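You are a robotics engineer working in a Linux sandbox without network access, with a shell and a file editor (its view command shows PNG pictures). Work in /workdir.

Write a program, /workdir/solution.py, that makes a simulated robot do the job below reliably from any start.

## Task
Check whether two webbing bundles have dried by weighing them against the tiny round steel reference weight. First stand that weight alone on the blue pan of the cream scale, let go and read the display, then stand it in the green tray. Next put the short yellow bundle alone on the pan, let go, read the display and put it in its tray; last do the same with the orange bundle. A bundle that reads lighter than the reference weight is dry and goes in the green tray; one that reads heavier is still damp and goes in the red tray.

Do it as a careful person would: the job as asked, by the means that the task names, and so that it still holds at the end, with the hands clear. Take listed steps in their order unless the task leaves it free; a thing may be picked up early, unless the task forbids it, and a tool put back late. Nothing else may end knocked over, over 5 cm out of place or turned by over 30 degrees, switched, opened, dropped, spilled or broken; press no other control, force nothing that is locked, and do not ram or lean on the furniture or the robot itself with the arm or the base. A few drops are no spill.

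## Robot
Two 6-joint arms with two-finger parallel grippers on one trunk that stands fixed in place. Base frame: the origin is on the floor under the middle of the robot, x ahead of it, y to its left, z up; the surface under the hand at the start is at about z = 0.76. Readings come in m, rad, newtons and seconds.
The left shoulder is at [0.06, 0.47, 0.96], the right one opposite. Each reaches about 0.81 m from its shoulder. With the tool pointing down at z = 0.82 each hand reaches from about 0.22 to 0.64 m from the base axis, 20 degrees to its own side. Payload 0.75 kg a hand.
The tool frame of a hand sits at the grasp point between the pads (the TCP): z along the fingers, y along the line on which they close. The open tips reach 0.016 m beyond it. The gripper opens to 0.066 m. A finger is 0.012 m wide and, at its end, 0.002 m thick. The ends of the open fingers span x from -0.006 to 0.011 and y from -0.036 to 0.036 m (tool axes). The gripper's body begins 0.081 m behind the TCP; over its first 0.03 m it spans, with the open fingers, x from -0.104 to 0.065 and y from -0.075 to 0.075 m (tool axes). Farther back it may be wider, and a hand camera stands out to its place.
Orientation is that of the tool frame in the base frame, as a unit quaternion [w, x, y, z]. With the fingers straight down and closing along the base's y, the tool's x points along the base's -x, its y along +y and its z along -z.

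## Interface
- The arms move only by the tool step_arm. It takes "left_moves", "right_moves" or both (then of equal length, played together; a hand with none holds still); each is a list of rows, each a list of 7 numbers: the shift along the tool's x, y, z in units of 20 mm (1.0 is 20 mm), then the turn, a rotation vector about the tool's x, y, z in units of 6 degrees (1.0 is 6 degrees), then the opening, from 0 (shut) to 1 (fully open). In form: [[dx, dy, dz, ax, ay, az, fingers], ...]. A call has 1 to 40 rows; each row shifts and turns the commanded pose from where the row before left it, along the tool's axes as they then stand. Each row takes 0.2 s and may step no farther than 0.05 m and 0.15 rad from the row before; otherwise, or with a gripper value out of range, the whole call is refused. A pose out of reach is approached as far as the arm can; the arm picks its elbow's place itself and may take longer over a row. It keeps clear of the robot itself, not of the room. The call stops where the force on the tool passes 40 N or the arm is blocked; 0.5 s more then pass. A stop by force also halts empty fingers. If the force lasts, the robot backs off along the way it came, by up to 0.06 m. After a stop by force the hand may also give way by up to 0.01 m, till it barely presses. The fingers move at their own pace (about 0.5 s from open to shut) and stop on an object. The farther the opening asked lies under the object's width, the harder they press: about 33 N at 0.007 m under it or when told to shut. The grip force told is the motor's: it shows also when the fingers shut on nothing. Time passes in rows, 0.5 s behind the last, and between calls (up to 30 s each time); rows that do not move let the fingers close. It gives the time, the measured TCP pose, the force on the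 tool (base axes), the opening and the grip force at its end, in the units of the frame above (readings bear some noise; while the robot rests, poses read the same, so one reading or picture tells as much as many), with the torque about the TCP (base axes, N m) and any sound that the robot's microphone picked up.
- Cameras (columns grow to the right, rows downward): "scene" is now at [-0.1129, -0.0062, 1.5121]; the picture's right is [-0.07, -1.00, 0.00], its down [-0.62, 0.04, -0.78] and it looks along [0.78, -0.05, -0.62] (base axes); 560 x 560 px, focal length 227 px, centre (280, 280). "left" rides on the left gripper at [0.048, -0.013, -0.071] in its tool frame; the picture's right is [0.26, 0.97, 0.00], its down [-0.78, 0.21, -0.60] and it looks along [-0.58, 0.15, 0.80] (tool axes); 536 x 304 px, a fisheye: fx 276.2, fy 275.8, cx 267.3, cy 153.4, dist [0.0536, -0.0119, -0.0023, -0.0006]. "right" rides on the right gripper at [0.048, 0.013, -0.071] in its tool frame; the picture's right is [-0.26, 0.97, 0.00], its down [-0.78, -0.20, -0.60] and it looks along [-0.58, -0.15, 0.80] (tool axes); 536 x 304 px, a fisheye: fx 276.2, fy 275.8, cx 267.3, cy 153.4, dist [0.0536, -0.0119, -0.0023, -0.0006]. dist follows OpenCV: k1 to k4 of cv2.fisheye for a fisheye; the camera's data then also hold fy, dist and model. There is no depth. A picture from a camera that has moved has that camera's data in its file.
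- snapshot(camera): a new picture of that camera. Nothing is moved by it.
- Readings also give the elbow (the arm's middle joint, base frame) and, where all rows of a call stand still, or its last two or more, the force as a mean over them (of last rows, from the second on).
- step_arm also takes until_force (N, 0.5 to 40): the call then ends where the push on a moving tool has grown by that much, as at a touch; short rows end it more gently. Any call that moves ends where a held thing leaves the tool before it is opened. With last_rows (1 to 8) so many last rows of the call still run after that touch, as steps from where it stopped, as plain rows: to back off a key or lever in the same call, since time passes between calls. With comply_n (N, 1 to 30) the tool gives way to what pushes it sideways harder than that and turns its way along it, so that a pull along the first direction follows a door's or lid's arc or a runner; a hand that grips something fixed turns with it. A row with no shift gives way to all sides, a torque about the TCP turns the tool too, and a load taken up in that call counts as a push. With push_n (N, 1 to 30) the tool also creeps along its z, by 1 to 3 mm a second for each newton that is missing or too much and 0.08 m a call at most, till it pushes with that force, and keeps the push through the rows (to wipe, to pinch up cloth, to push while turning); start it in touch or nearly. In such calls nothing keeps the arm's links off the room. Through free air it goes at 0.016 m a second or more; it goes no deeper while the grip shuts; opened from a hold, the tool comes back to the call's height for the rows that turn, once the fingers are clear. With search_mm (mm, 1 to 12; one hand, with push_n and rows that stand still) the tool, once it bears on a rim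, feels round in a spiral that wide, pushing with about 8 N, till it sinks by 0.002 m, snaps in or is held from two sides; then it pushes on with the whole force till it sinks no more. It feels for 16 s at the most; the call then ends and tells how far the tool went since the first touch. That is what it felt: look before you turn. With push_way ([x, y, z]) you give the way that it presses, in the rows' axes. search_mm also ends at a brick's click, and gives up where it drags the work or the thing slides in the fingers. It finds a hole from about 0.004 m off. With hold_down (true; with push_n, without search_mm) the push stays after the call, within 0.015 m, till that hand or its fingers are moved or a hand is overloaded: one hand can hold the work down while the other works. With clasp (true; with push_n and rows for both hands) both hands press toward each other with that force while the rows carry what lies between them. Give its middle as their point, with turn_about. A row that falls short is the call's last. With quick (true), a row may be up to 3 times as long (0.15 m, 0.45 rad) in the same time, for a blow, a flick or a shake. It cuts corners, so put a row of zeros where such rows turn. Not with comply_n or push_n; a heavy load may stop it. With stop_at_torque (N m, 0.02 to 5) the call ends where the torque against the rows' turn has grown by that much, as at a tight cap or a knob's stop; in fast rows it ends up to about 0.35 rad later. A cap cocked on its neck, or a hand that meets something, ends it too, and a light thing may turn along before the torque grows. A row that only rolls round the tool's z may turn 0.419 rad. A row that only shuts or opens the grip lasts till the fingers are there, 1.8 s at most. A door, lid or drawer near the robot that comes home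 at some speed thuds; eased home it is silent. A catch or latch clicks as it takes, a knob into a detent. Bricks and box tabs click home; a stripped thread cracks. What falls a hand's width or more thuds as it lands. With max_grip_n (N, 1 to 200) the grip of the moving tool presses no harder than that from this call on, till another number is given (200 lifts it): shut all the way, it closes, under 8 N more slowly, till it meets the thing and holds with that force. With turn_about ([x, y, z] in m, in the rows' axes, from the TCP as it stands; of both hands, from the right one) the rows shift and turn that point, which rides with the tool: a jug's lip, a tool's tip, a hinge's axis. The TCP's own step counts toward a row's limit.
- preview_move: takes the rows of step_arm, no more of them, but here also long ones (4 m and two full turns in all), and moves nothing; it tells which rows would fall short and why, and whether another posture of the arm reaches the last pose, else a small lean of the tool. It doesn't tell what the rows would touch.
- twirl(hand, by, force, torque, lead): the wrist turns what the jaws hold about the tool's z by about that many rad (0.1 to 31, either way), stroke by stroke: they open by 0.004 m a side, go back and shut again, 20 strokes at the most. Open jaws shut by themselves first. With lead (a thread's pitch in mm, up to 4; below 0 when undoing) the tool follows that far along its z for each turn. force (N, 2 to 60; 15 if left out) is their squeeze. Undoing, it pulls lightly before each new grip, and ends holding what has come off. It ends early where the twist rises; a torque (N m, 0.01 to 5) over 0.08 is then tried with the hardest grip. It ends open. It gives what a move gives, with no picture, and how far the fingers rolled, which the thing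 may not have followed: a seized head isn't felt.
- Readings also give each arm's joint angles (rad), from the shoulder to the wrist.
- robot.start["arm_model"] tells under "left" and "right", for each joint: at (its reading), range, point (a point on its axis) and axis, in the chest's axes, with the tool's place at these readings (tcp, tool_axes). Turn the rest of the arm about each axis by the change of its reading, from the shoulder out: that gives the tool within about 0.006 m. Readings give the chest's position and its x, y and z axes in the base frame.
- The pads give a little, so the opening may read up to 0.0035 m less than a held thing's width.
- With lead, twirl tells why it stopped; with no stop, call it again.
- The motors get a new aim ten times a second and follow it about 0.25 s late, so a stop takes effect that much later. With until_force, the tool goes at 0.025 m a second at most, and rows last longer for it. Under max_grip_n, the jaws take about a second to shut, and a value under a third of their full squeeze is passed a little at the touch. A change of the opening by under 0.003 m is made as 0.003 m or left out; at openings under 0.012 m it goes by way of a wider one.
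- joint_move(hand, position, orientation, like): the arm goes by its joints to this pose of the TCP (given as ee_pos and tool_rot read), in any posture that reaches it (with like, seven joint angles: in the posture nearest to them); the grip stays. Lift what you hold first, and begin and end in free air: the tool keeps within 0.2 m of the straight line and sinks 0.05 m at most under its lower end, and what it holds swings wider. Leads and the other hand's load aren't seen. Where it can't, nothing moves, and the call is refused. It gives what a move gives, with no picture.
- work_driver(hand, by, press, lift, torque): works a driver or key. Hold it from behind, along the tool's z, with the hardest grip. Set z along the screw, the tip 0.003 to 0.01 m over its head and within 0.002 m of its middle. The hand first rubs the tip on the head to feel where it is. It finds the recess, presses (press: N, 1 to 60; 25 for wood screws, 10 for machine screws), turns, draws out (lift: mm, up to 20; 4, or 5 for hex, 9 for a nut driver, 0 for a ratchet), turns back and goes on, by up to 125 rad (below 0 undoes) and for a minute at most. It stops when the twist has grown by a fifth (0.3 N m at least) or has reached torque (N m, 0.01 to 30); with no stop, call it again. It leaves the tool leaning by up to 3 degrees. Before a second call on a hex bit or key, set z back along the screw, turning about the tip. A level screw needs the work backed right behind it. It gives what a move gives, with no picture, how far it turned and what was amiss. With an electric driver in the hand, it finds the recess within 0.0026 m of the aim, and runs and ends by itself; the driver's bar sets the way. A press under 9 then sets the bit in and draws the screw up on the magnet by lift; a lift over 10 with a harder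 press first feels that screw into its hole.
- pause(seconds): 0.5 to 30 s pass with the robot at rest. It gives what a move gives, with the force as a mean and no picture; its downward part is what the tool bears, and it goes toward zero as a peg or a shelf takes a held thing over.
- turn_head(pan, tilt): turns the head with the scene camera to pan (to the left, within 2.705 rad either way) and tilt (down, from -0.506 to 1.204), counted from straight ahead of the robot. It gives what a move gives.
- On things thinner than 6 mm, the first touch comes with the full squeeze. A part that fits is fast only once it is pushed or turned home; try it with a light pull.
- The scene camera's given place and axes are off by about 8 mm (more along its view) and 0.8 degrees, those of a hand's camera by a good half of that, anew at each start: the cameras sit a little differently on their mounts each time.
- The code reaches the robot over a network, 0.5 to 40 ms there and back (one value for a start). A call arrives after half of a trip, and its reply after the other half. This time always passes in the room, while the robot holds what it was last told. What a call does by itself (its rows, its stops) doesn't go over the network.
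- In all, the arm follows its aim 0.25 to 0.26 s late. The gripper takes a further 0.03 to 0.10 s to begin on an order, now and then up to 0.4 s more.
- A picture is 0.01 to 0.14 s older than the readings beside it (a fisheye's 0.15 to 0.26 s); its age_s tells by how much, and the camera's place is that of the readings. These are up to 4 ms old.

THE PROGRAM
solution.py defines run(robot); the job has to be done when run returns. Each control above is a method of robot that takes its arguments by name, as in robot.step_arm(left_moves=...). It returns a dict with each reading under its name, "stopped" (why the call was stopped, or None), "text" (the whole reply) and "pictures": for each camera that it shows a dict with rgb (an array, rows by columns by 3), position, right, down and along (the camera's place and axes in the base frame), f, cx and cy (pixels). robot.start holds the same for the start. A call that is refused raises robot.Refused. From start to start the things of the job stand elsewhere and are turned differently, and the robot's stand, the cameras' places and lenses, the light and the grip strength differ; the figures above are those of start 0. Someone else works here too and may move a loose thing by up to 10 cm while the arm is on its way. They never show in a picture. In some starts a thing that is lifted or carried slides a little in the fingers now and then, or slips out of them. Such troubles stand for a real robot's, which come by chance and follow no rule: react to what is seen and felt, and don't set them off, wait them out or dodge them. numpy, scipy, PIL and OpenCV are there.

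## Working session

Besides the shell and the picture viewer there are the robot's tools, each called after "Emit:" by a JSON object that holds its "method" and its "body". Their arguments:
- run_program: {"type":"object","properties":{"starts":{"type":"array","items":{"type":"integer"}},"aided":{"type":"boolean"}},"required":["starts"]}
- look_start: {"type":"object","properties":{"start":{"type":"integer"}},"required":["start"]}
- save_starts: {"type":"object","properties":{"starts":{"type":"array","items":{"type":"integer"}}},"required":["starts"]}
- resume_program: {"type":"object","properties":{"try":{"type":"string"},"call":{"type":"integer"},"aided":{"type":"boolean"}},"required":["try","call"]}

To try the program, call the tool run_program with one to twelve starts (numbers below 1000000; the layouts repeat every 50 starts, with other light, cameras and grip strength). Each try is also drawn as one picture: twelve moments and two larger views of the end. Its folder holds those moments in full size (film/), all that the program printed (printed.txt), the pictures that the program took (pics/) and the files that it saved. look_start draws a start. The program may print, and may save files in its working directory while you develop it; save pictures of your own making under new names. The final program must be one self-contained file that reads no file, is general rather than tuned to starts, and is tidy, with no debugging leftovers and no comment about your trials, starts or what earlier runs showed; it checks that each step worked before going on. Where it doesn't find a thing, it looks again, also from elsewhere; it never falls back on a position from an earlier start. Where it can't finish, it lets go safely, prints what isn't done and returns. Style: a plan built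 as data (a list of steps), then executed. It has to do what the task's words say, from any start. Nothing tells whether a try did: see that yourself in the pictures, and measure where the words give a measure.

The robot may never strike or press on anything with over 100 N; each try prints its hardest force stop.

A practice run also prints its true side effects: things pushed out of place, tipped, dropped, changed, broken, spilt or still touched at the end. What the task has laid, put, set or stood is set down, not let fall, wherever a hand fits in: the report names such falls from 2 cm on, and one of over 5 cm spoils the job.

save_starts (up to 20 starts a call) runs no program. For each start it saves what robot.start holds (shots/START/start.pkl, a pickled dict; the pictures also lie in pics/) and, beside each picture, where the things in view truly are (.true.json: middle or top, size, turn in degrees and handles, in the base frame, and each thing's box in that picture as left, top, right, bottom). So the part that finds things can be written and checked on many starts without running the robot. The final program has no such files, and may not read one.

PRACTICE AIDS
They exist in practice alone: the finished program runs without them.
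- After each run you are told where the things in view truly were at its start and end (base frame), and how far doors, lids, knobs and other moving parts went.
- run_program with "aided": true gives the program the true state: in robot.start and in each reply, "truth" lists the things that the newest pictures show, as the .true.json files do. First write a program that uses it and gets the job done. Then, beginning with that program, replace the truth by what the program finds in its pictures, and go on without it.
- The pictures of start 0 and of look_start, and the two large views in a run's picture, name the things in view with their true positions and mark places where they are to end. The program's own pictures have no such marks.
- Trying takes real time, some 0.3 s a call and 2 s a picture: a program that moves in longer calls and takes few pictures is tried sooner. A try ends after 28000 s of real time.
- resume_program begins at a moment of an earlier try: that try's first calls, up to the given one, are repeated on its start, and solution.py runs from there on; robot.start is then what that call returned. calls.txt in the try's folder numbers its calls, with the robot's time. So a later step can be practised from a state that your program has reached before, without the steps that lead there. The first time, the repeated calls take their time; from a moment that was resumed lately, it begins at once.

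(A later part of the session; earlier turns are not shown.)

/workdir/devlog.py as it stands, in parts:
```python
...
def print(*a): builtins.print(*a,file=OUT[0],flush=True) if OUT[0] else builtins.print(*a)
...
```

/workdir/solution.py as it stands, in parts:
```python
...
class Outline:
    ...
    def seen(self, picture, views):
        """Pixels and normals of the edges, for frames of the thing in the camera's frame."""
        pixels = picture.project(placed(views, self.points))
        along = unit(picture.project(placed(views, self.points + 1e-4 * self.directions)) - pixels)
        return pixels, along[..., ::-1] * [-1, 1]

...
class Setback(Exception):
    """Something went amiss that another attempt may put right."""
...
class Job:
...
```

Emit:
{"method": "run_program", "body": {"starts": [1011,2012,3013,4024,5025,6026,7037,8038,9049,10000,11001,12002]}}

```text
start 1011: the program ran to its end; ended at 467 s after 264 calls; force stops 0; side effects: none; picture: runs/029_start1011/film.png
truly, at the start (base frame, m): check weight middle [0.368, -0.472, 0.78], turned 96.0 degrees; counting scale pan top [0.58, 0.042, 0.864], turned -90.0 degrees; green pass tray top [0.45, -0.28, 0.764], turned 90.0 degrees; webbing bundle middle [0.467, -0.492, 0.772], turned -90.0 degrees; webbing bundle middle [0.334, 0.325, 0.775], turned 110.0 degrees; red reject tray top [0.52, 0.33, 0.764], turned 90.0 degrees; counting scale tare button middle [0.383, -0.048, 0.829], slid to -0.0 (shut 0.0, open 0.004); counting scale middle [0.525, 0.042, 0.812], turned -90.0 degrees; pass tray middle [0.45, -0.28, 0.79], turned 90.0 degrees
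truly, at the end (base frame, m): check weight middle [0.429, -0.205, 0.784], turned 129.0 degrees; counting scale pan top [0.58, 0.042, 0.864], turned -90.0 degrees; green pass tray top [0.454, -0.279, 0.764], turned 90.0 degrees; webbing bundle middle [0.471, -0.321, 0.776], turned 149.0 degrees; webbing bundle middle [0.552, 0.337, 0.779], turned 92.0 degrees; red reject tray top [0.521, 0.33, 0.764], turned 90.0 degrees; pass tray middle [0.454, -0.279, 0.79], turned 90.0 degrees; reject tray middle [0.521, 0.33, 0.79], turned 90.0 degrees
truly, parts that move: counting scale tare button slides from 0 (shut) to 4 (open) mm: -0 at the start, -0 to -0 on the way, -0 at the end
weight: set down, scale
weight: reads 100 g
weight: set down, green
yellow: set down, scale
yellow: reads 72 g
yellow: set down, green
orange: set down, scale
orange: reads 160 g
orange: set down, red
Done: weight in the green tray, yellow in the green tray, orange in the red tray

start 2012: the program ran to its end; ended at 448 s after 255 calls; force stops 0; side effects: none; picture: runs/029_start2012/film.png
truly, at the start (base frame, m): check weight middle [0.329, -0.503, 0.78], turned -143.0 degrees; counting scale pan top [0.58, -0.008, 0.864], turned -90.0 degrees; green pass tray top [0.45, -0.33, 0.764], turned 90.0 degrees; webbing bundle middle [0.463, -0.541, 0.772], turned 121.0 degrees; webbing bundle middle [0.35, 0.27, 0.775], turned 90.0 degrees; red reject tray top [0.52, 0.28, 0.764], turned 90.0 degrees; counting scale tare button middle [0.383, -0.098, 0.829], slid to -0.0 (shut 0.0, open 0.004); pass tray middle [0.45, -0.33, 0.79], turned 90.0 degrees; counting scale middle [0.525, -0.008, 0.812], turned -90.0 degrees; webbing bundle middle [0.679, -0.33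, 0.864], turned 92.0 degrees; webbing bundle middle [0.679, -0.33, 0.784], turned 90.0 degrees; reject tray middle [0.52, 0.28, 0.79], turned 90.0 degrees
truly, at the end (base frame, m): check weight middle [0.44, -0.253, 0.784], turned -131.0 degrees; counting scale pan top [0.58, -0.007, 0.864], turned -90.0 degrees; green pass tray top [0.454, -0.327, 0.764], turned 90.0 degrees; webbing bundle middle [0.469, -0.326, 0.776], turned -135.0 degrees; webbing bundle middle [0.553, 0.275, 0.779], turned 90.0 degrees; red reject tray top [0.524, 0.279, 0.764], turned 90.0 degrees; pass tray middle [0.454, -0.327, 0.79], turned 90.0 degrees; reject tray middle [0.524, 0.279, 0.79], turned 90.0 degrees; counting scale tare button middle [0.383, -0.097, 0.829], slid to -0.0 (shut 0.0, open 0.004)
truly, parts that move: counting scale tare button slides from 0 (shut) to 4 (open) mm: -0 at the start, -0 to -0 on the way, -0 at the end
weight: set down, scale
weight: reads 100 g
weight: set down, green
yellow: set down, scale
yellow: reads 72 g
yellow: set down, green
orange: set down, scale
orange: reads 160 g
orange: set down, red
Done: weight in the green tray, yellow in the green tray, orange in the red tray

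start 3013: the program ran to its end; ended at 524 s after 300 calls; force stops 0; side effects: none; picture: runs/029_start3013/film.png
truly, at the start (base frame, m): check weight middle [0.339, -0.454, 0.78], turned -2.0 degrees; counting scale pan top [0.58, 0.042, 0.864], turned -90.0 degrees; green pass tray top [0.45, -0.28, 0.764], turned 90.0 degrees; webbing bundle middle [0.475, -0.455, 0.772], turned 170.0 degrees; webbing bundle middle [0.35, 0.32, 0.775], turned 90.0 degrees; red reject tray top [0.52, 0.33, 0.764], turned 90.0 degrees; counting scale tare button middle [0.383, -0.048, 0.829], slid to -0.0 (shut 0.0, open 0.004); counting scale middle [0.525, 0.042, 0.812], turned -90.0 degrees; pass tray middle [0.45, -0.28, 0.79], turned 90.0 degrees; reject tray middle [0.52, 0.33, 0.79], turned 90.0 degrees
truly, at the end (base frame, m): check weight middle [0.445, -0.201, 0.784], turned 11.0 degrees; counting scale pan top [0.58, 0.043, 0.864], turned -90.0 degrees; green pass tray top [0.454, -0.278, 0.764], turned 90.0 degrees; webbing bundle middle [0.466, -0.304, 0.776], turned 136.0 degrees; webbing bundle middle [0.534, 0.321, 0.779], turned -90.0 degrees; red reject tray top [0.521, 0.329, 0.764], turned 90.0 degrees; pass tray middle [0.454, -0.278, 0.79], turned 90.0 degrees; reject tray middle [0.521, 0.329, 0.79], turned 90.0 degrees
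truly, parts that move: counting scale tare button slides from 0 (shut) to 4 (open) mm: -0 at the start, -0 to -0 on the way, -0 at the end
weight: set down, scale
weight: reads 100 g
weight: set down, green
yellow: set down, scale
yellow: reads 72 g
yellow: set down, green
orange: set down, scale
orange: reads 160 g
orange: set down, red
Done: weight in the green tray, yellow in the green tray, orange in the red tray

start 4024: the program ran to its end; ended at 614 s after 333 calls; force stops 0; side effects: none; picture: runs/029_start4024/film.png
truly, at the start (base frame, m): check weight middle [0.335, -0.399, 0.78], turned -174.0 degrees; counting scale pan top [0.58, 0.092, 0.864], turned -90.0 degrees; green pass tray top [0.45, -0.23, 0.764], turned 90.0 degrees; webbing bundle middle [0.475, -0.405, 0.772], turned 170.0 degrees; webbing bundle middle [0.344, 0.411, 0.775], turned -98.0 degrees; red reject tray top [0.52, 0.38, 0.764], turned 90.0 degrees; counting scale tare button middle [0.383, 0.002, 0.829], slid to -0.0 (shut 0.0, open 0.004); pass tray middle [0.45, -0.23, 0.79], turned 90.0 degrees; counting scale middle [0.525, 0.092, 0.812], turned -90.0 degrees; webbing bundle middle [0.679, -0.23, 0.864], turned 92.0 degrees; webbing bundle middle [0.679, -0.23, 0.784], turned 90.0 degrees; reject tray middle [0.52, 0.38, 0.79], turned 90.0 degrees; webbing bundle middle [0.79, -0.23, 0.864], turned 91.0 degrees; webbing bundle middle [0.649, -0.535, 0.864], turned 88.0 degrees
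truly, at the end (base frame, m): check weight middle [0.406, -0.154, 0.784], turned -144.0 degrees; counting scale pan top [0.58, 0.092, 0.864], turned -90.0 degrees; green pass tray top [0.451, -0.226, 0.764], turned 90.0 degrees; webbing bundle middle [0.467, -0.214, 0.776], turned -91.0 degrees; webbing bundle middle [0.533, 0.37, 0.779], turned 89.0 degrees; red reject tray top [0.522, 0.379, 0.764], turned 90.0 degrees; pass tray middle [0.451, -0.226, 0.79], turned 90.0 degrees; reject tray middle [0.522, 0.379, 0.79], turned 90.0 degrees; webbing bundle middle [0.649, -0.535, 0.864], turned 88.0 degrees
truly, parts that move: counting scale tare button slides from 0 (shut) to 4 (open) mm: -0 at the start, -0 to -0 on the way, -0 at the end
weight: set down, scale
weight: reads 100 g
weight: set down, green
setback: yellow is not seen where it was
setback: yellow is not seen where it was
yellow: set down, scale
yellow: reads 72 g
yellow: set down, green
orange: set down, scale
orange: reads 160 g
orange: set down, red
Done: weight in the green tray, yellow in the green tray, orange in the red tray

start 5025: the program ran to its end; ended at 454 s after 258 calls; force stops 0; side effects: none; picture: runs/029_start5025/film.png
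truly, at the start (base frame, m): check weight middle [0.353, -0.477, 0.78], turned 106.0 degrees; counting scale pan top [0.58, 0.042, 0.864], turned -90.0 degrees; green pass tray top [0.45, -0.28, 0.764], turned 90.0 degrees; webbing bundle middle [0.475, -0.455, 0.772], turned 170.0 degrees; webbing bundle middle [0.35, 0.32, 0.775], turned 90.0 degrees; red reject tray top [0.52, 0.33, 0.764], turned 90.0 degrees; counting scale tare button middle [0.383, -0.048, 0.829], slid to -0.0 (shut 0.0, open 0.004); pass tray middle [0.45, -0.28, 0.79], turned 90.0 degrees; counting scale middle [0.525, 0.042, 0.812], turned -90.0 degrees; webbing bundle middle [0.679, -0.28, 0.864], turned 92.0 degrees; webbing bundle middle [0.679, -0.28, 0.784], turned 90.0 degrees
truly, at the end (base frame, m): check weight middle [0.446, -0.202, 0.784], turned 123.0 degrees; counting scale pan top [0.58, 0.043, 0.864], turned -90.0 degrees; green pass tray top [0.456, -0.277, 0.764], turned 90.0 degrees; webbing bundle middle [0.469, -0.305, 0.776], turned 136.0 degrees; webbing bundle middle [0.533, 0.322, 0.779], turned -91.0 degrees; red reject tray top [0.52, 0.33, 0.764], turned 90.0 degrees; pass tray middle [0.456, -0.277, 0.79], turned 90.0 degrees; reject tray middle [0.52, 0.33, 0.79], turned 90.0 degrees
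truly, parts that move: counting scale tare button slides from 0 (shut) to 4 (open) mm: -0 at the start, -0 to -0 on the way, -0 at the end
weight: set down, scale
weight: reads 100 g
weight: set down, green
yellow: set down, scale
yellow: reads 72 g
yellow: set down, green
orange: set down, scale
orange: reads 160 g
orange: set down, red
Done: weight in the green tray, yellow in the green tray, orange in the red tray

start 6026: the program ran to its end; ended at 501 s after 275 calls; force stops 0; side effects: none; picture: runs/029_start6026/film.png
truly, at the start (base frame, m): check weight middle [0.379, -0.487, 0.78], turned -160.0 degrees; counting scale pan top [0.58, 0.042, 0.864], turned -90.0 degrees; green pass tray top [0.45, -0.28, 0.764], turned 90.0 degrees; webbing bundle middle [0.475, -0.5, 0.772], turned -113.0 degrees; webbing bundle middle [0.32, 0.326, 0.775], turned -90.0 degrees; red reject tray top [0.52, 0.33, 0.764], turned 90.0 degrees; counting scale tare button middle [0.383, -0.048, 0.829], slid to -0.0 (shut 0.0, open 0.004); counting scale middle [0.525, 0.042, 0.812], turned -90.0 degrees; pass tray middle [0.45, -0.28, 0.79], turned 90.0 degrees
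truly, at the end (base frame, m): check weight middle [0.437, -0.204, 0.784], turned -148.0 degrees; counting scale pan top [0.58, 0.043, 0.864], turned -90.0 degrees; green pass tray top [0.453, -0.278, 0.764], turned 90.0 degrees; webbing bundle middle [0.467, -0.261, 0.776], turned -136.0 degrees; webbing bundle middle [0.549, 0.331, 0.779], turned -91.0 degrees; red reject tray top [0.522, 0.329, 0.764], turned 90.0 degrees; pass tray middle [0.453, -0.278, 0.79], turned 90.0 degrees; reject tray middle [0.522, 0.329, 0.79], turned 90.0 degrees
truly, parts that move: counting scale tare button slides from 0 (shut) to 4 (open) mm: -0 at the start, -0 to -0 on the way, -0 at the end
weight: set down, scale
weight: reads 100 g
weight: set down, green
yellow: set down, scale
yellow: reads 72 g
setback: yellow has slipped out of the fingers
yellow: set down, green
orange: set down, scale
orange: reads 160 g
orange: set down, red
Done: weight in the green tray, yellow in the green tray, orange in the red tray

start 7037: the program ran to its end; ended at 488 s after 269 calls; force stops 0; side effects: none; picture: runs/029_start7037/film.png
truly, at the start (base frame, m): check weight middle [0.385, -0.437, 0.78], turned -72.0 degrees; counting scale pan top [0.58, 0.042, 0.864], turned -90.0 degrees; green pass tray top [0.45, -0.28, 0.764], turned 90.0 degrees; webbing bundle middle [0.481, -0.499, 0.772], turned -105.0 degrees; webbing bundle middle [0.328, 0.318, 0.775], turned -84.0 degrees; red reject tray top [0.52, 0.33, 0.764], turned 90.0 degrees; counting scale tare button middle [0.383, -0.048, 0.829], slid to -0.0 (shut 0.0, open 0.004); counting scale middle [0.525, 0.042, 0.812], turned -90.0 degrees; pass tray middle [0.45, -0.28, 0.79], turned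 90.0 degrees; reject tray middle [0.52, 0.33, 0.79], turned 90.0 degrees; webbing bundle middle [0.679, -0.28, 0.864], turned 92.0 degrees; webbing bundle middle [0.679, -0.28, 0.784], turned 90.0 degrees
truly, at the end (base frame, m): check weight middle [0.439, -0.206, 0.784], turned -63.0 degrees; counting scale pan top [0.58, 0.043, 0.864], turned -90.0 degrees; green pass tray top [0.452, -0.279, 0.764], turned 90.0 degrees; webbing bundle middle [0.47, -0.317, 0.776], turned 149.0 degrees; webbing bundle middle [0.537, 0.325, 0.779], turned -91.0 degrees; red reject tray top [0.524, 0.329, 0.764], turned 90.0 degrees; pass tray middle [0.452, -0.279, 0.79], turned 90.0 degrees; reject tray middle [0.524, 0.329, 0.79], turned 90.0 degrees
truly, parts that move: counting scale tare button slides from 0 (shut) to 4 (open) mm: -0 at the start, -0 to -0 on the way, -0 at the end
weight: set down, scale
weight: reads 100 g
weight: set down, green
yellow: set down, scale
yellow: reads 72 g
yellow: set down, green
orange: set down, scale
orange: reads 160 g
orange: set down, red
Done: weight in the green tray, yellow in the green tray, orange in the red tray

start 8038: the program ran to its end; ended at 458 s after 265 calls; force stops 0; side effects: none; picture: runs/029_start8038/film.png
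truly, at the start (base frame, m): check weight middle [0.399, -0.533, 0.78], turned 64.0 degrees; counting scale pan top [0.58, -0.008, 0.864], turned -90.0 degrees; green pass tray top [0.45, -0.33, 0.764], turned 90.0 degrees; webbing bundle middle [0.491, -0.542, 0.772], turned 95.0 degrees; webbing bundle middle [0.345, 0.333, 0.775], turned 83.0 degrees; red reject tray top [0.52, 0.28, 0.764], turned 90.0 degrees; counting scale tare button middle [0.383, -0.098, 0.829], slid to -0.0 (shut 0.0, open 0.004); counting scale middle [0.525, -0.008, 0.812], turned -90.0 degrees; pass tray middle [0.45, -0.33, 0.79], turned 90.0 degrees; reject tray middle [0.52, 0.28, 0.79], turned 90.0 degrees; webbing bundle middle [0.679, -0.33, 0.864], turned 92.0 degrees
truly, at the end (base frame, m): check weight middle [0.425, -0.255, 0.784], turned 80.0 degrees; counting scale pan top [0.58, -0.007, 0.864], turned -90.0 degrees; green pass tray top [0.452, -0.329, 0.764], turned 90.0 degrees; webbing bundle middle [0.467, -0.376, 0.776], turned -32.0 degrees; webbing bundle middle [0.545, 0.266, 0.779], turned -91.0 degrees; red reject tray top [0.522, 0.279, 0.764], turned 90.0 degrees; pass tray middle [0.452, -0.329, 0.79], turned 90.0 degrees; reject tray middle [0.522, 0.279, 0.79], turned 90.0 degrees; counting scale tare button middle [0.383, -0.097, 0.829], slid to -0.0 (shut 0.0, open 0.004)
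truly, parts that move: counting scale tare button slides from 0 (shut) to 4 (open) mm: -0 at the start, -0 to -0 on the way, -0 at the end
weight: set down, scale
weight: reads 100 g
weight: set down, green
yellow: set down, scale
yellow: reads 72 g
yellow: set down, green
orange: set down, scale
orange: reads 160 g
orange: set down, red
Done: weight in the green tray, yellow in the green tray, orange in the red tray

start 9049: the program ran to its end; ended at 467 s after 273 calls; force stops 0; side effects: none; picture: runs/029_start9049/film.png
truly, at the start (base frame, m): check weight middle [0.339, -0.456, 0.78], turned -124.0 degrees; counting scale pan top [0.58, 0.042, 0.864], turned -90.0 degrees; green pass tray top [0.45, -0.28, 0.764], turned 90.0 degrees; webbing bundle middle [0.447, -0.469, 0.772], turned -4.0 degrees; webbing bundle middle [0.34, 0.378, 0.775], turned -99.0 degrees; red reject tray top [0.52, 0.33, 0.764], turned 90.0 degrees; counting scale tare button middle [0.383, -0.048, 0.829], slid to -0.0 (shut 0.0, open 0.004); counting scale middle [0.525, 0.042, 0.812], turned -90.0 degrees; pass tray middle [0.45, -0.28, 0.79], turned 90.0 degrees; reject tray middle [0.52, 0.33, 0.79], turned 90.0 degrees
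truly, at the end (base frame, m): check weight middle [0.444, -0.207, 0.784], turned -100.0 degrees; counting scale pan top [0.58, 0.042, 0.864], turned -90.0 degrees; green pass tray top [0.453, -0.278, 0.764], turned 90.0 degrees; webbing bundle middle [0.466, -0.306, 0.776], turned -44.0 degrees; webbing bundle middle [0.545, 0.321, 0.779], turned 90.0 degrees; red reject tray top [0.521, 0.33, 0.764], turned 90.0 degrees; pass tray middle [0.453, -0.278, 0.79], turned 90.0 degrees; reject tray middle [0.521, 0.33, 0.79], turned 90.0 degrees
truly, parts that move: counting scale tare button slides from 0 (shut) to 4 (open) mm: -0 at the start, -0 to -0 on the way, -0 at the end
weight: set down, scale
weight: reads 100 g
weight: set down, green
yellow: set down, scale
yellow: reads 72 g
yellow: set down, green
orange: set down, scale
orange: reads 160 g
orange: set down, red
Done: weight in the green tray, yellow in the green tray, orange in the red tray

start 10000: the program ran to its end; ended at 595 s after 318 calls; force stops 0; side effects: none; picture: runs/029_start10000/film.png
truly, at the start (base frame, m): check weight middle [0.365, -0.493, 0.78], turned 110.0 degrees; counting scale pan top [0.58, 0.042, 0.864], turned -90.0 degrees; green pass tray top [0.45, -0.28, 0.764], turned 90.0 degrees; webbing bundle middle [0.475, -0.455, 0.772], turned 170.0 degrees; webbing bundle middle [0.35, 0.32, 0.775], turned 90.0 degrees; red reject tray top [0.52, 0.33, 0.764], turned 90.0 degrees; counting scale tare button middle [0.383, -0.048, 0.829], slid to -0.0 (shut 0.0, open 0.004); counting scale middle [0.525, 0.042, 0.812], turned -90.0 degrees; pass tray middle [0.45, -0.28, 0.79], turned 90.0 degrees; reject tray middle [0.52, 0.33, 0.79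], turned 90.0 degrees; webbing bundle middle [0.679, -0.28, 0.864], turned 92.0 degrees; webbing bundle middle [0.679, -0.28, 0.784], turned 90.0 degrees
truly, at the end (base frame, m): check weight middle [0.443, -0.202, 0.784], turned 140.0 degrees; counting scale pan top [0.58, 0.042, 0.864], turned -90.0 degrees; green pass tray top [0.454, -0.278, 0.764], turned 90.0 degrees; webbing bundle middle [0.471, -0.318, 0.776], turned -29.0 degrees; webbing bundle middle [0.541, 0.335, 0.779], turned 91.0 degrees; red reject tray top [0.524, 0.329, 0.764], turned 90.0 degrees; pass tray middle [0.454, -0.278, 0.79], turned 90.0 degrees; reject tray middle [0.524, 0.329, 0.79], turned 90.0 degrees
truly, parts that move: counting scale tare button slides from 0 (shut) to 4 (open) mm: -0 at the start, -0 to -0 on the way, -0 at the end
weight: set down, scale
weight: reads 100 g
weight: set down, green
yellow: set down, scale
yellow: reads 72 g
setback: yellow is not seen where it was
yellow: set down, green
orange: set down, scale
orange: reads 160 g
orange: set down, red
Done: weight in the green tray, yellow in the green tray, orange in the red tray

start 11001: the program ran to its end; ended at 467 s after 264 calls; force stops 0; side effects: none; picture: runs/029_start11001/film.png
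truly, at the start (base frame, m): check weight middle [0.362, -0.484, 0.78], turned 131.0 degrees; counting scale pan top [0.58, 0.042, 0.864], turned -90.0 degrees; green pass tray top [0.45, -0.28, 0.764], turned 90.0 degrees; webbing bundle middle [0.495, -0.493, 0.772], turned 96.0 degrees; webbing bundle middle [0.327, 0.332, 0.775], turned 86.0 degrees; red reject tray top [0.52, 0.33, 0.764], turned 90.0 degrees; counting scale tare button middle [0.383, -0.048, 0.829], slid to -0.0 (shut 0.0, open 0.004); counting scale middle [0.525, 0.042, 0.812], turned -90.0 degrees; pass tray middle [0.45, -0.28, 0.79], turned 90.0 degrees; webbing bundle middle [0.679, -0.28, 0.864], turned 92.0 degrees; reject tray middle [0.52, 0.33, 0.79], turned 90.0 degrees; webbing bundle middle [0.679, -0.28, 0.784], turned 90.0 degrees
truly, at the end (base frame, m): check weight middle [0.455, -0.204, 0.784], turned 151.0 degrees; counting scale pan top [0.58, 0.043, 0.864], turned -90.0 degrees; green pass tray top [0.451, -0.279, 0.764], turned 90.0 degrees; webbing bundle middle [0.412, -0.259, 0.776], turned -76.0 degrees; webbing bundle middle [0.544, 0.316, 0.779], turned -91.0 degrees; red reject tray top [0.521, 0.329, 0.764], turned 90.0 degrees; pass tray middle [0.451, -0.279, 0.79], turned 90.0 degrees; reject tray middle [0.521, 0.329, 0.79], turned 90.0 degrees
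truly, parts that move: counting scale tare button slides from 0 (shut) to 4 (open) mm: -0 at the start, -0 to -0 on the way, -0 at the end
weight: set down, scale
weight: reads 100 g
weight: set down, green
yellow: set down, scale
yellow: reads 72 g
yellow: set down, green
orange: set down, scale
orange: reads 160 g
orange: set down, red
Done: weight in the green tray, yellow in the green tray, orange in the red tray

start 12002: the program ran to its end; ended at 469 s after 268 calls; force stops 0; side effects: none; picture: runs/029_start12002/film.png
truly, at the start (base frame, m): check weight middle [0.34, -0.494, 0.78], turned -92.0 degrees; counting scale pan top [0.58, 0.043, 0.864], turned -90.0 degrees; green pass tray top [0.45, -0.28, 0.764], turned 90.0 degrees; webbing bundle middle [0.488, -0.499, 0.772], turned 58.0 degrees; webbing bundle middle [0.347, 0.342, 0.775], turned 87.0 degrees; red reject tray top [0.52, 0.33, 0.764], turned 90.0 degrees; counting scale tare button middle [0.383, -0.047, 0.829], slid to -0.0 (shut 0.0, open 0.004); counting scale middle [0.525, 0.043, 0.812], turned -90.0 degrees; pass tray middle [0.45, -0.28, 0.79], turned 90.0 degrees; reject tray middle [0.52, 0.33, 0.79], turned 90.0 degrees
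truly, at the end (base frame, m): check weight middle [0.446, -0.198, 0.784], turned -79.0 degrees; counting scale pan top [0.58, 0.043, 0.864], turned -90.0 degrees; green pass tray top [0.454, -0.277, 0.764], turned 90.0 degrees; webbing bundle middle [0.469, -0.304, 0.776], turned -44.0 degrees; webbing bundle middle [0.538, 0.325, 0.779], turned -90.0 degrees; red reject tray top [0.521, 0.33, 0.764], turned 90.0 degrees; pass tray middle [0.454, -0.277, 0.79], turned 90.0 degrees; reject tray middle [0.521, 0.33, 0.79], turned 90.0 degrees
truly, parts that move: counting scale tare button slides from 0 (shut) to 4 (open) mm: -0 at the start, -0 to -0 on the way, -0 at the end
weight: set down, scale
weight: reads 100 g
weight: set down, green
setback: yellow is not seen where it was
yellow: set down, scale
yellow: reads 72 g
yellow: set down, green
orange: set down, scale
orange: reads 160 g
orange: set down, red
Done: weight in the green tray, yellow in the green tray, orange in the red tray
```

```bash
cd /workdir; md5sum solution.py final.py; ls runs/029_start6026 runs/029_start6026/film; ls runs/029_start6026/pics | wc -l; ls runs/029_start6026/pics | head -5; sed -n 1,3p runs/029_start6026/calls.txt; grep -il "thud" runs/029_*/*.txt
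```

```text
4d00d913dbdda9e0b3cbecf5f585738c  solution.py
4d00d913dbdda9e0b3cbecf5f585738c  final.py
runs/029_start6026:
calls.txt
film
film.png
pics
printed.txt
solution.py

runs/029_start6026/film:
00_0s.png
01_22s.png
02_46s.png
03_74s.png
04_101s.png
05_135s.png
06_163s.png
07_205s.png
08_261s.png
09_335s.png
10_431s.png
11_501s.png
162
000_left.json
000_left.png
000_right.json
000_right.png
000_scene.json
1 1.9 s joint_move
2 3.3 s joint_move
3 4.4 s turn_head
```

View /workdir/runs/029_start6026/film.png

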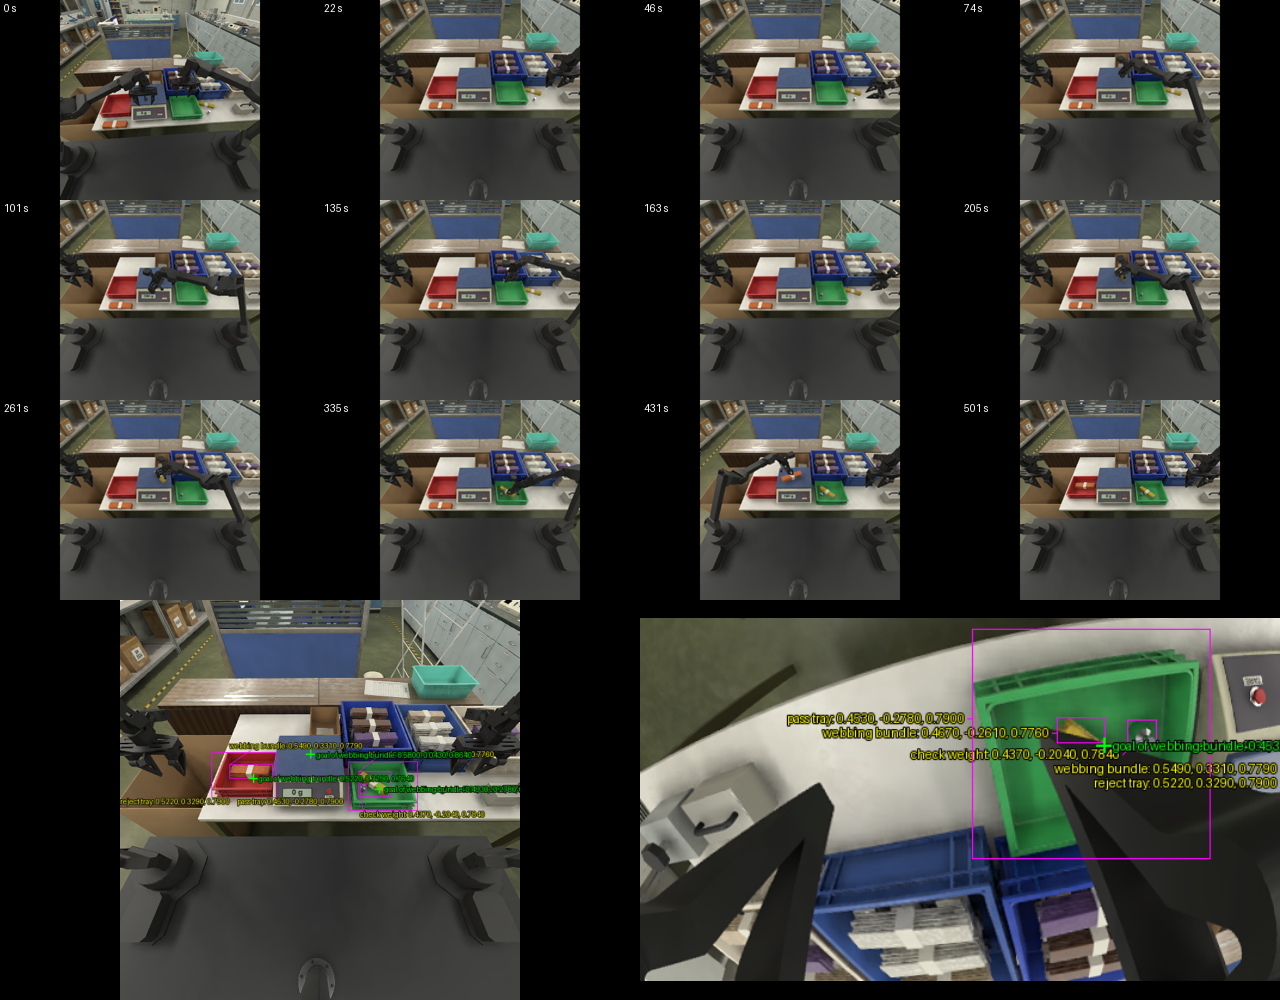

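```bash
cd /workdir; python - <<'P'
import cv2,glob,numpy as np,os
R=sorted(glob.glob('runs/029_*'),key=lambda r:int(r.split('start')[1]))
ims=[]
for r in R:
    im=cv2.imread(sorted(glob.glob(r+'/film/*.png'))[-1]); h,w=im.shape[:2]
    c=cv2.resize(im[int(.27*h):int(.57*h),int(.15*w):int(.9*w)],(630,252),interpolation=cv2.INTER_CUBIC)
    cv2.putText(c,r.split('start')[1],(4,20),0,.7,(0,255,255),2); ims.append(c)
cv2.imwrite('v/ends.png',np.vstack([np.hstack(ims[i:i+3]) for i in range(0,12,3)]))
rows=[]
for s,(a,b) in {'6026':(40,54),'4024':(27,48),'10000':(40,61),'12002':(25,39)}.items():
    F=sorted(glob.glob(f'runs/029_start{s}/pics/*.png'))[a:b]; T=[]
    for f in F:
        t=cv2.resize(cv2.imread(f),(268,152),interpolation=cv2.INTER_AREA); cv2.putText(t,s+' '+os.path.basename(f)[:3],(3,14),0,.5,(0,0,255),2); T.append(t)
    rows+=[np.hstack(T[i:i+7]) for i in range(0,len(T),7)]
cv2.imwrite('v/setbacks.png',np.vstack(rows))
P
```

```text
(no output)
```

View /workdir/v/ends.png

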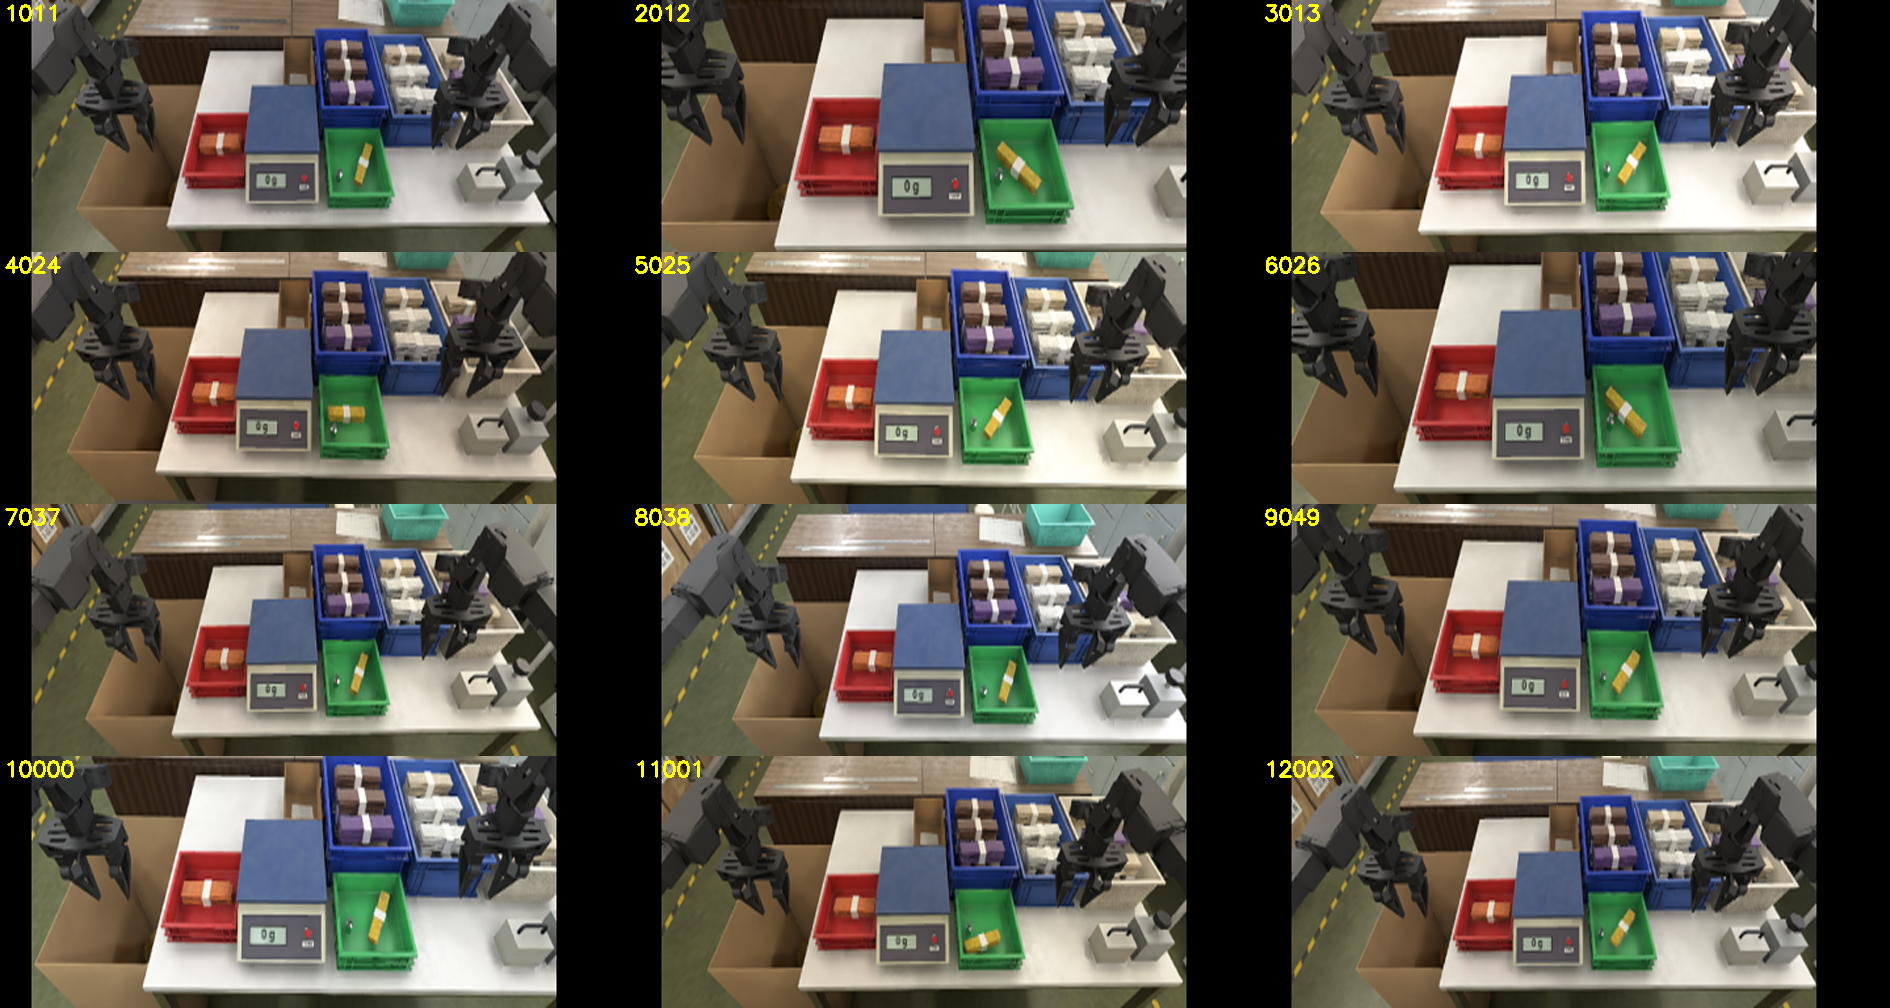

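View /workdir/v/setbacks.png

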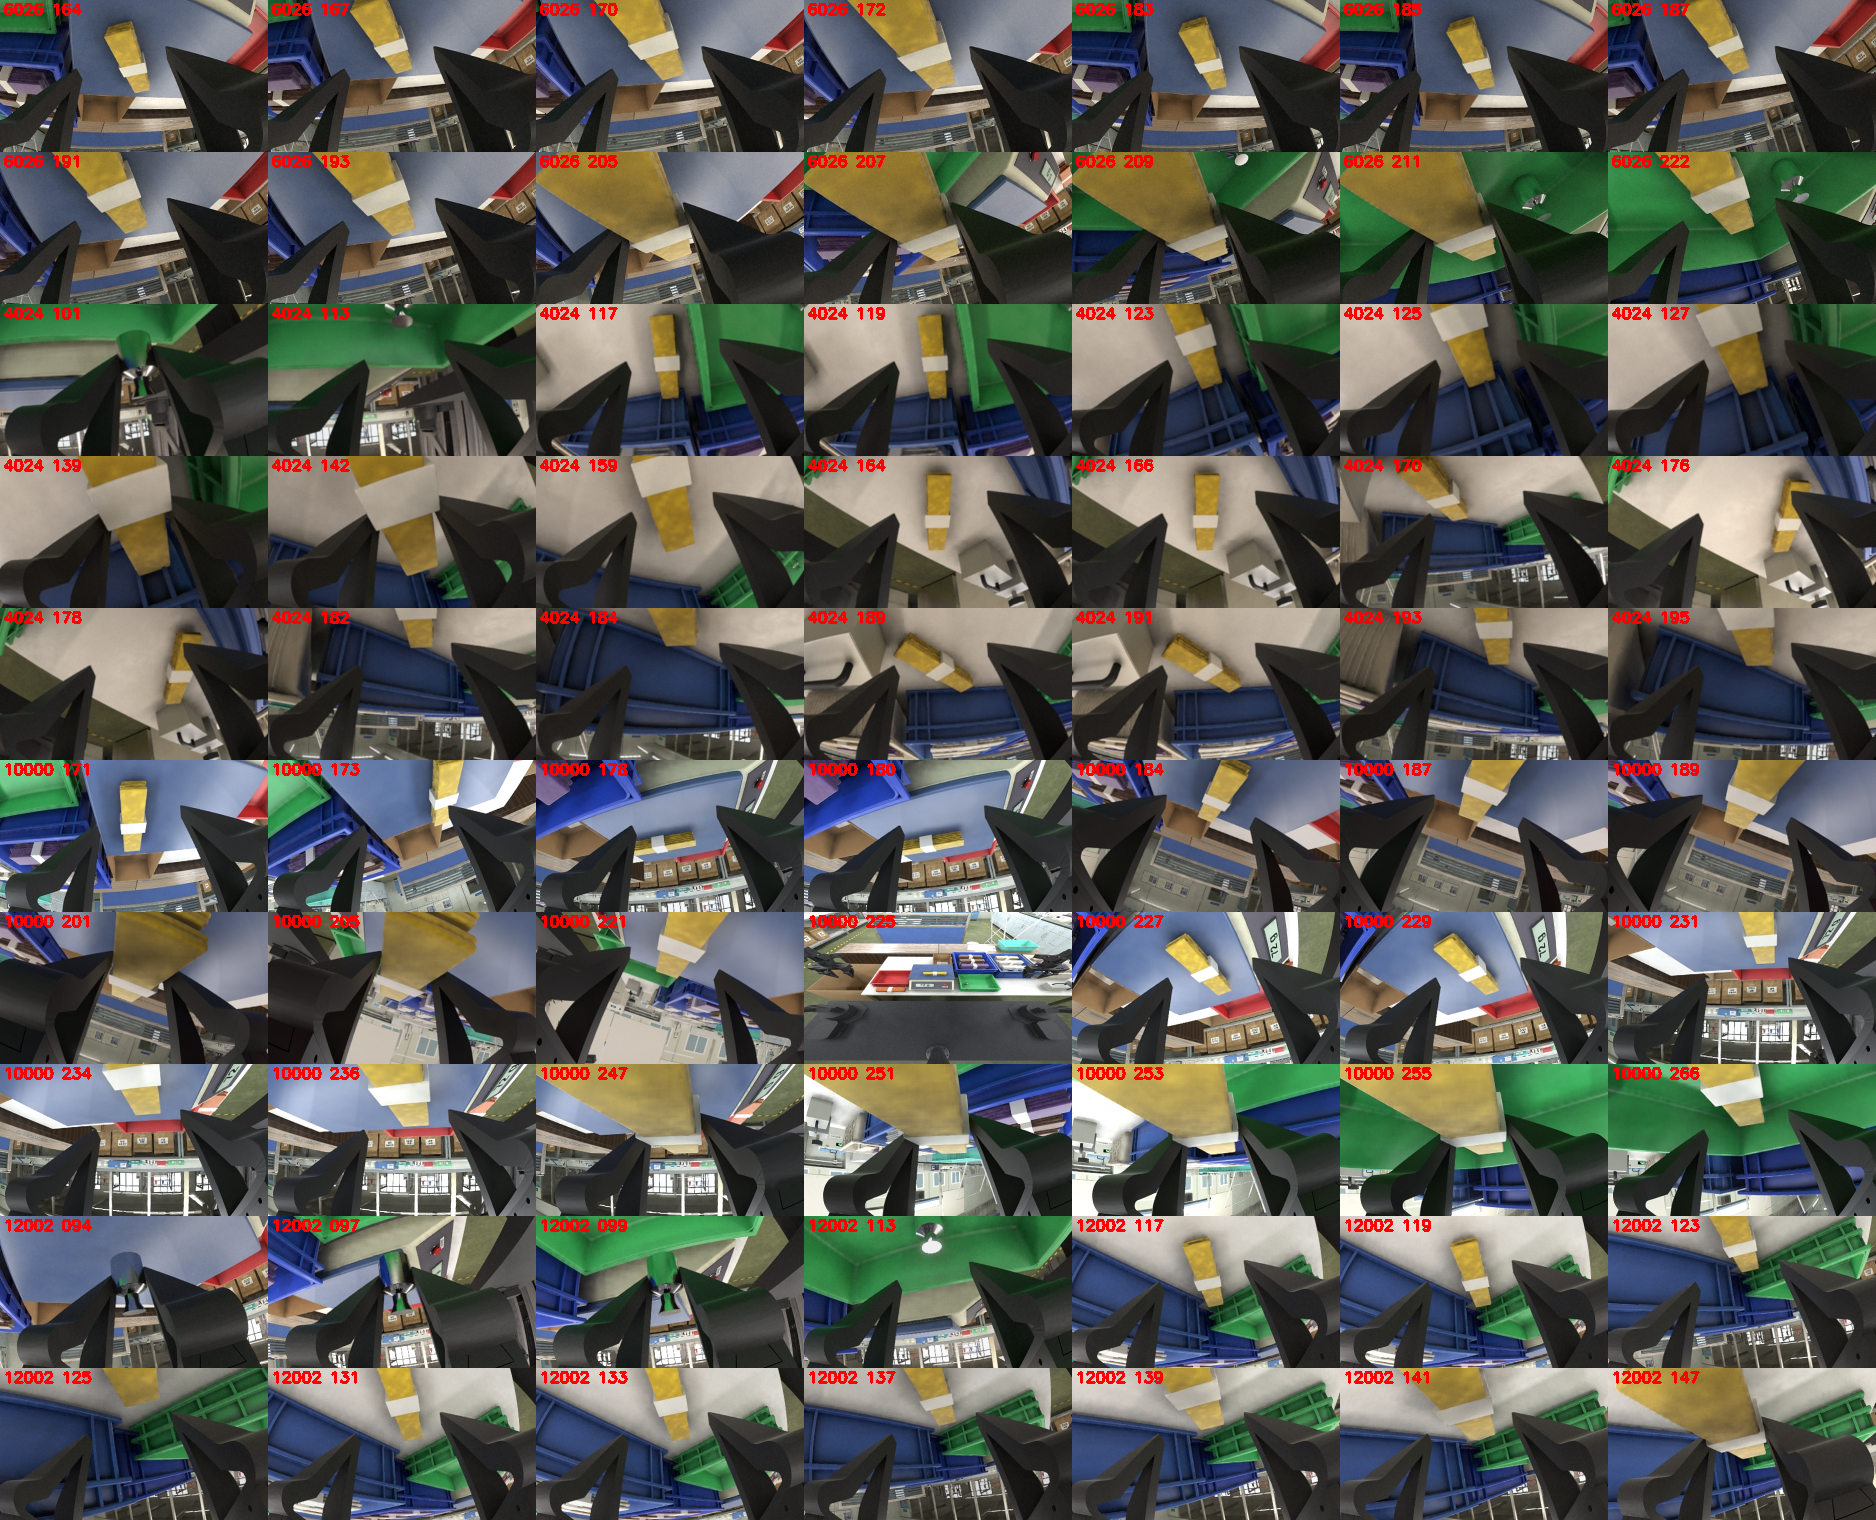

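```bash
cd /workdir; cat > x_refuge.py <<'P'
import sys
sys.path.insert(0, '/workdir')
import devlog, main
def run(robot):
    F=main.Job.lay_down; F=getattr(F,'orig',F); seen=set()
    def lay_down(self,depth):
        key=(self.held,self.homes.get(self.held))
        if key not in seen:
            seen.add(key); raise main.Setback('injected %s %s'%key)
        F(self,depth)
    lay_down.orig=F; main.Job.lay_down=lay_down
    R=main.Job.refuge; R=getattr(R,'orig',R)
    def refuge(self):
        a=R(self); print('refuge',tuple(a)); return a
    refuge.orig=R; main.Job.refuge=refuge
    devlog.run(robot)
P
cp x_refuge.py solution.py
```

```text
(no output)
```

Emit:
{"method": "run_program", "body": {"starts": [17,24], "aided": true}}

```text
start 17: the program ran to its end; ended at 788 s after 426 calls; force stops 0; side effects: none; picture: runs/030_start17/film.png
truly, at the start (base frame, m): check weight middle [0.362, -0.515, 0.78], turned -78.0 degrees; counting scale pan top [0.58, -0.008, 0.864], turned -90.0 degrees; green pass tray top [0.45, -0.33, 0.764], turned 90.0 degrees; webbing bundle middle [0.475, -0.505, 0.772], turned 170.0 degrees; webbing bundle middle [0.332, 0.279, 0.775], turned 87.0 degrees; red reject tray top [0.52, 0.28, 0.764], turned 90.0 degrees; counting scale tare button middle [0.383, -0.098, 0.829], slid to -0.0 (shut 0.0, open 0.004); pass tray middle [0.45, -0.33, 0.79], turned 90.0 degrees; counting scale middle [0.525, -0.008, 0.812], turned -90.0 degrees; webbing bundle middle [0.679, -0.33, 0.864], turned 92.0 degrees; webbing bundle middle [0.679, -0.33, 0.784], turned 90.0 degrees; reject tray middle [0.52, 0.28, 0.79], turned 90.0 degrees
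truly, at the end (base frame, m): check weight middle [0.442, -0.257, 0.784], turned -3.0 degrees; counting scale pan top [0.58, -0.007, 0.864], turned -90.0 degrees; green pass tray top [0.452, -0.329, 0.764], turned 90.0 degrees; webbing bundle middle [0.465, -0.359, 0.776], turned 135.0 degrees; webbing bundle middle [0.533, 0.268, 0.779], turned -91.0 degrees; red reject tray top [0.521, 0.279, 0.764], turned 90.0 degrees; pass tray middle [0.452, -0.329, 0.79], turned 90.0 degrees; reject tray middle [0.521, 0.279, 0.79], turned 90.0 degrees; counting scale tare button middle [0.383, -0.097, 0.829], slid to -0.0 (shut 0.0, open 0.004)
truly, parts that move: counting scale tare button slides from 0 (shut) to 4 (open) mm: -0 at the start, -0 to -0 on the way, -0 at the end
setback: injected weight None
refuge ('scale', ('left', 'right'), False)
weight: set down, scale
weight: reads 100 g
setback: injected weight scale
refuge ('scale', ('left', 'right'), False)
weight: set down, green
setback: injected yellow None
refuge ('scale', ('left', 'right'), False)
yellow: set down, scale
yellow: reads 72 g
setback: injected yellow scale
refuge ('scale', ('left', 'right'), False)
yellow: set down, green
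setback: injected orange None
refuge ('scale', ('left', 'right'), False)
orange: set down, scale
orange: reads 160 g
setback: injected orange scale
refuge ('scale', ('left', 'right'), False)
orange: set down, red
Done: weight in the green tray, yellow in the green tray, orange in the red tray
calls 426 pictures 120 time 788.1

start 24: the program ran to its end; ended at 846 s after 458 calls; force stops 0; side effects: none; picture: runs/030_start24/film.png
truly, at the start (base frame, m): check weight middle [0.335, -0.399, 0.78], turned -174.0 degrees; counting scale pan top [0.58, 0.092, 0.864], turned -90.0 degrees; green pass tray top [0.45, -0.23, 0.764], turned 90.0 degrees; webbing bundle middle [0.475, -0.405, 0.772], turned 170.0 degrees; webbing bundle middle [0.344, 0.411, 0.775], turned -98.0 degrees; red reject tray top [0.52, 0.38, 0.764], turned 90.0 degrees; counting scale tare button middle [0.383, 0.002, 0.829], slid to -0.0 (shut 0.0, open 0.004); counting scale middle [0.525, 0.092, 0.812], turned -90.0 degrees; pass tray middle [0.45, -0.23, 0.79], turned 90.0 degrees; reject tray middle [0.52, 0.38, 0.79], turned 90.0 degrees; webbing bundle middle [0.679, -0.23, 0.864], turned 92.0 degrees
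truly, at the end (base frame, m): check weight middle [0.426, -0.149, 0.784], turned -141.0 degrees; counting scale pan top [0.58, 0.092, 0.864], turned -90.0 degrees; green pass tray top [0.454, -0.228, 0.764], turned 90.0 degrees; webbing bundle middle [0.482, -0.211, 0.776], turned -108.0 degrees; webbing bundle middle [0.535, 0.381, 0.779], turned 91.0 degrees; red reject tray top [0.52, 0.38, 0.764], turned 90.0 degrees; reject tray middle [0.52, 0.38, 0.79], turned 90.0 degrees; pass tray middle [0.454, -0.228, 0.79], turned 90.0 degrees; block weight middle [0.39, -0.75, 0.81], turned 90.0 degrees; webbing bundle middle [0.649, -0.535, 0.864], turned 88.0 degrees
truly, parts that move: counting scale tare button slides from 0 (shut) to 4 (open) mm: -0 at the start, -0 to -0 on the way, -0 at the end
setback: injected weight None
refuge ('scale', ('left', 'right'), False)
weight: set down, scale
weight: reads 100 g
setback: injected weight scale
refuge ('scale', ('left', 'right'), False)
weight: set down, green
setback: injected yellow None
refuge ('bench', ('left', 'right'), False)
yellow: set down, scale
yellow: reads 72 g
setback: injected yellow scale
refuge ('scale', ('left', 'right'), False)
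yellow: set down, green
setback: injected orange None
refuge ('scale', ('left', 'right'), False)
orange: set down, scale
orange: reads 160 g
setback: injected orange scale
refuge ('scale', ('left', 'right'), False)
orange: set down, red
Done: weight in the green tray, yellow in the green tray, orange in the red tray
calls 458 pictures 126 time 845.7
```

```bash
cd /workdir; cp final.py solution.py; md5sum solution.py
```

```text
4d00d913dbdda9e0b3cbecf5f585738c  solution.py
```

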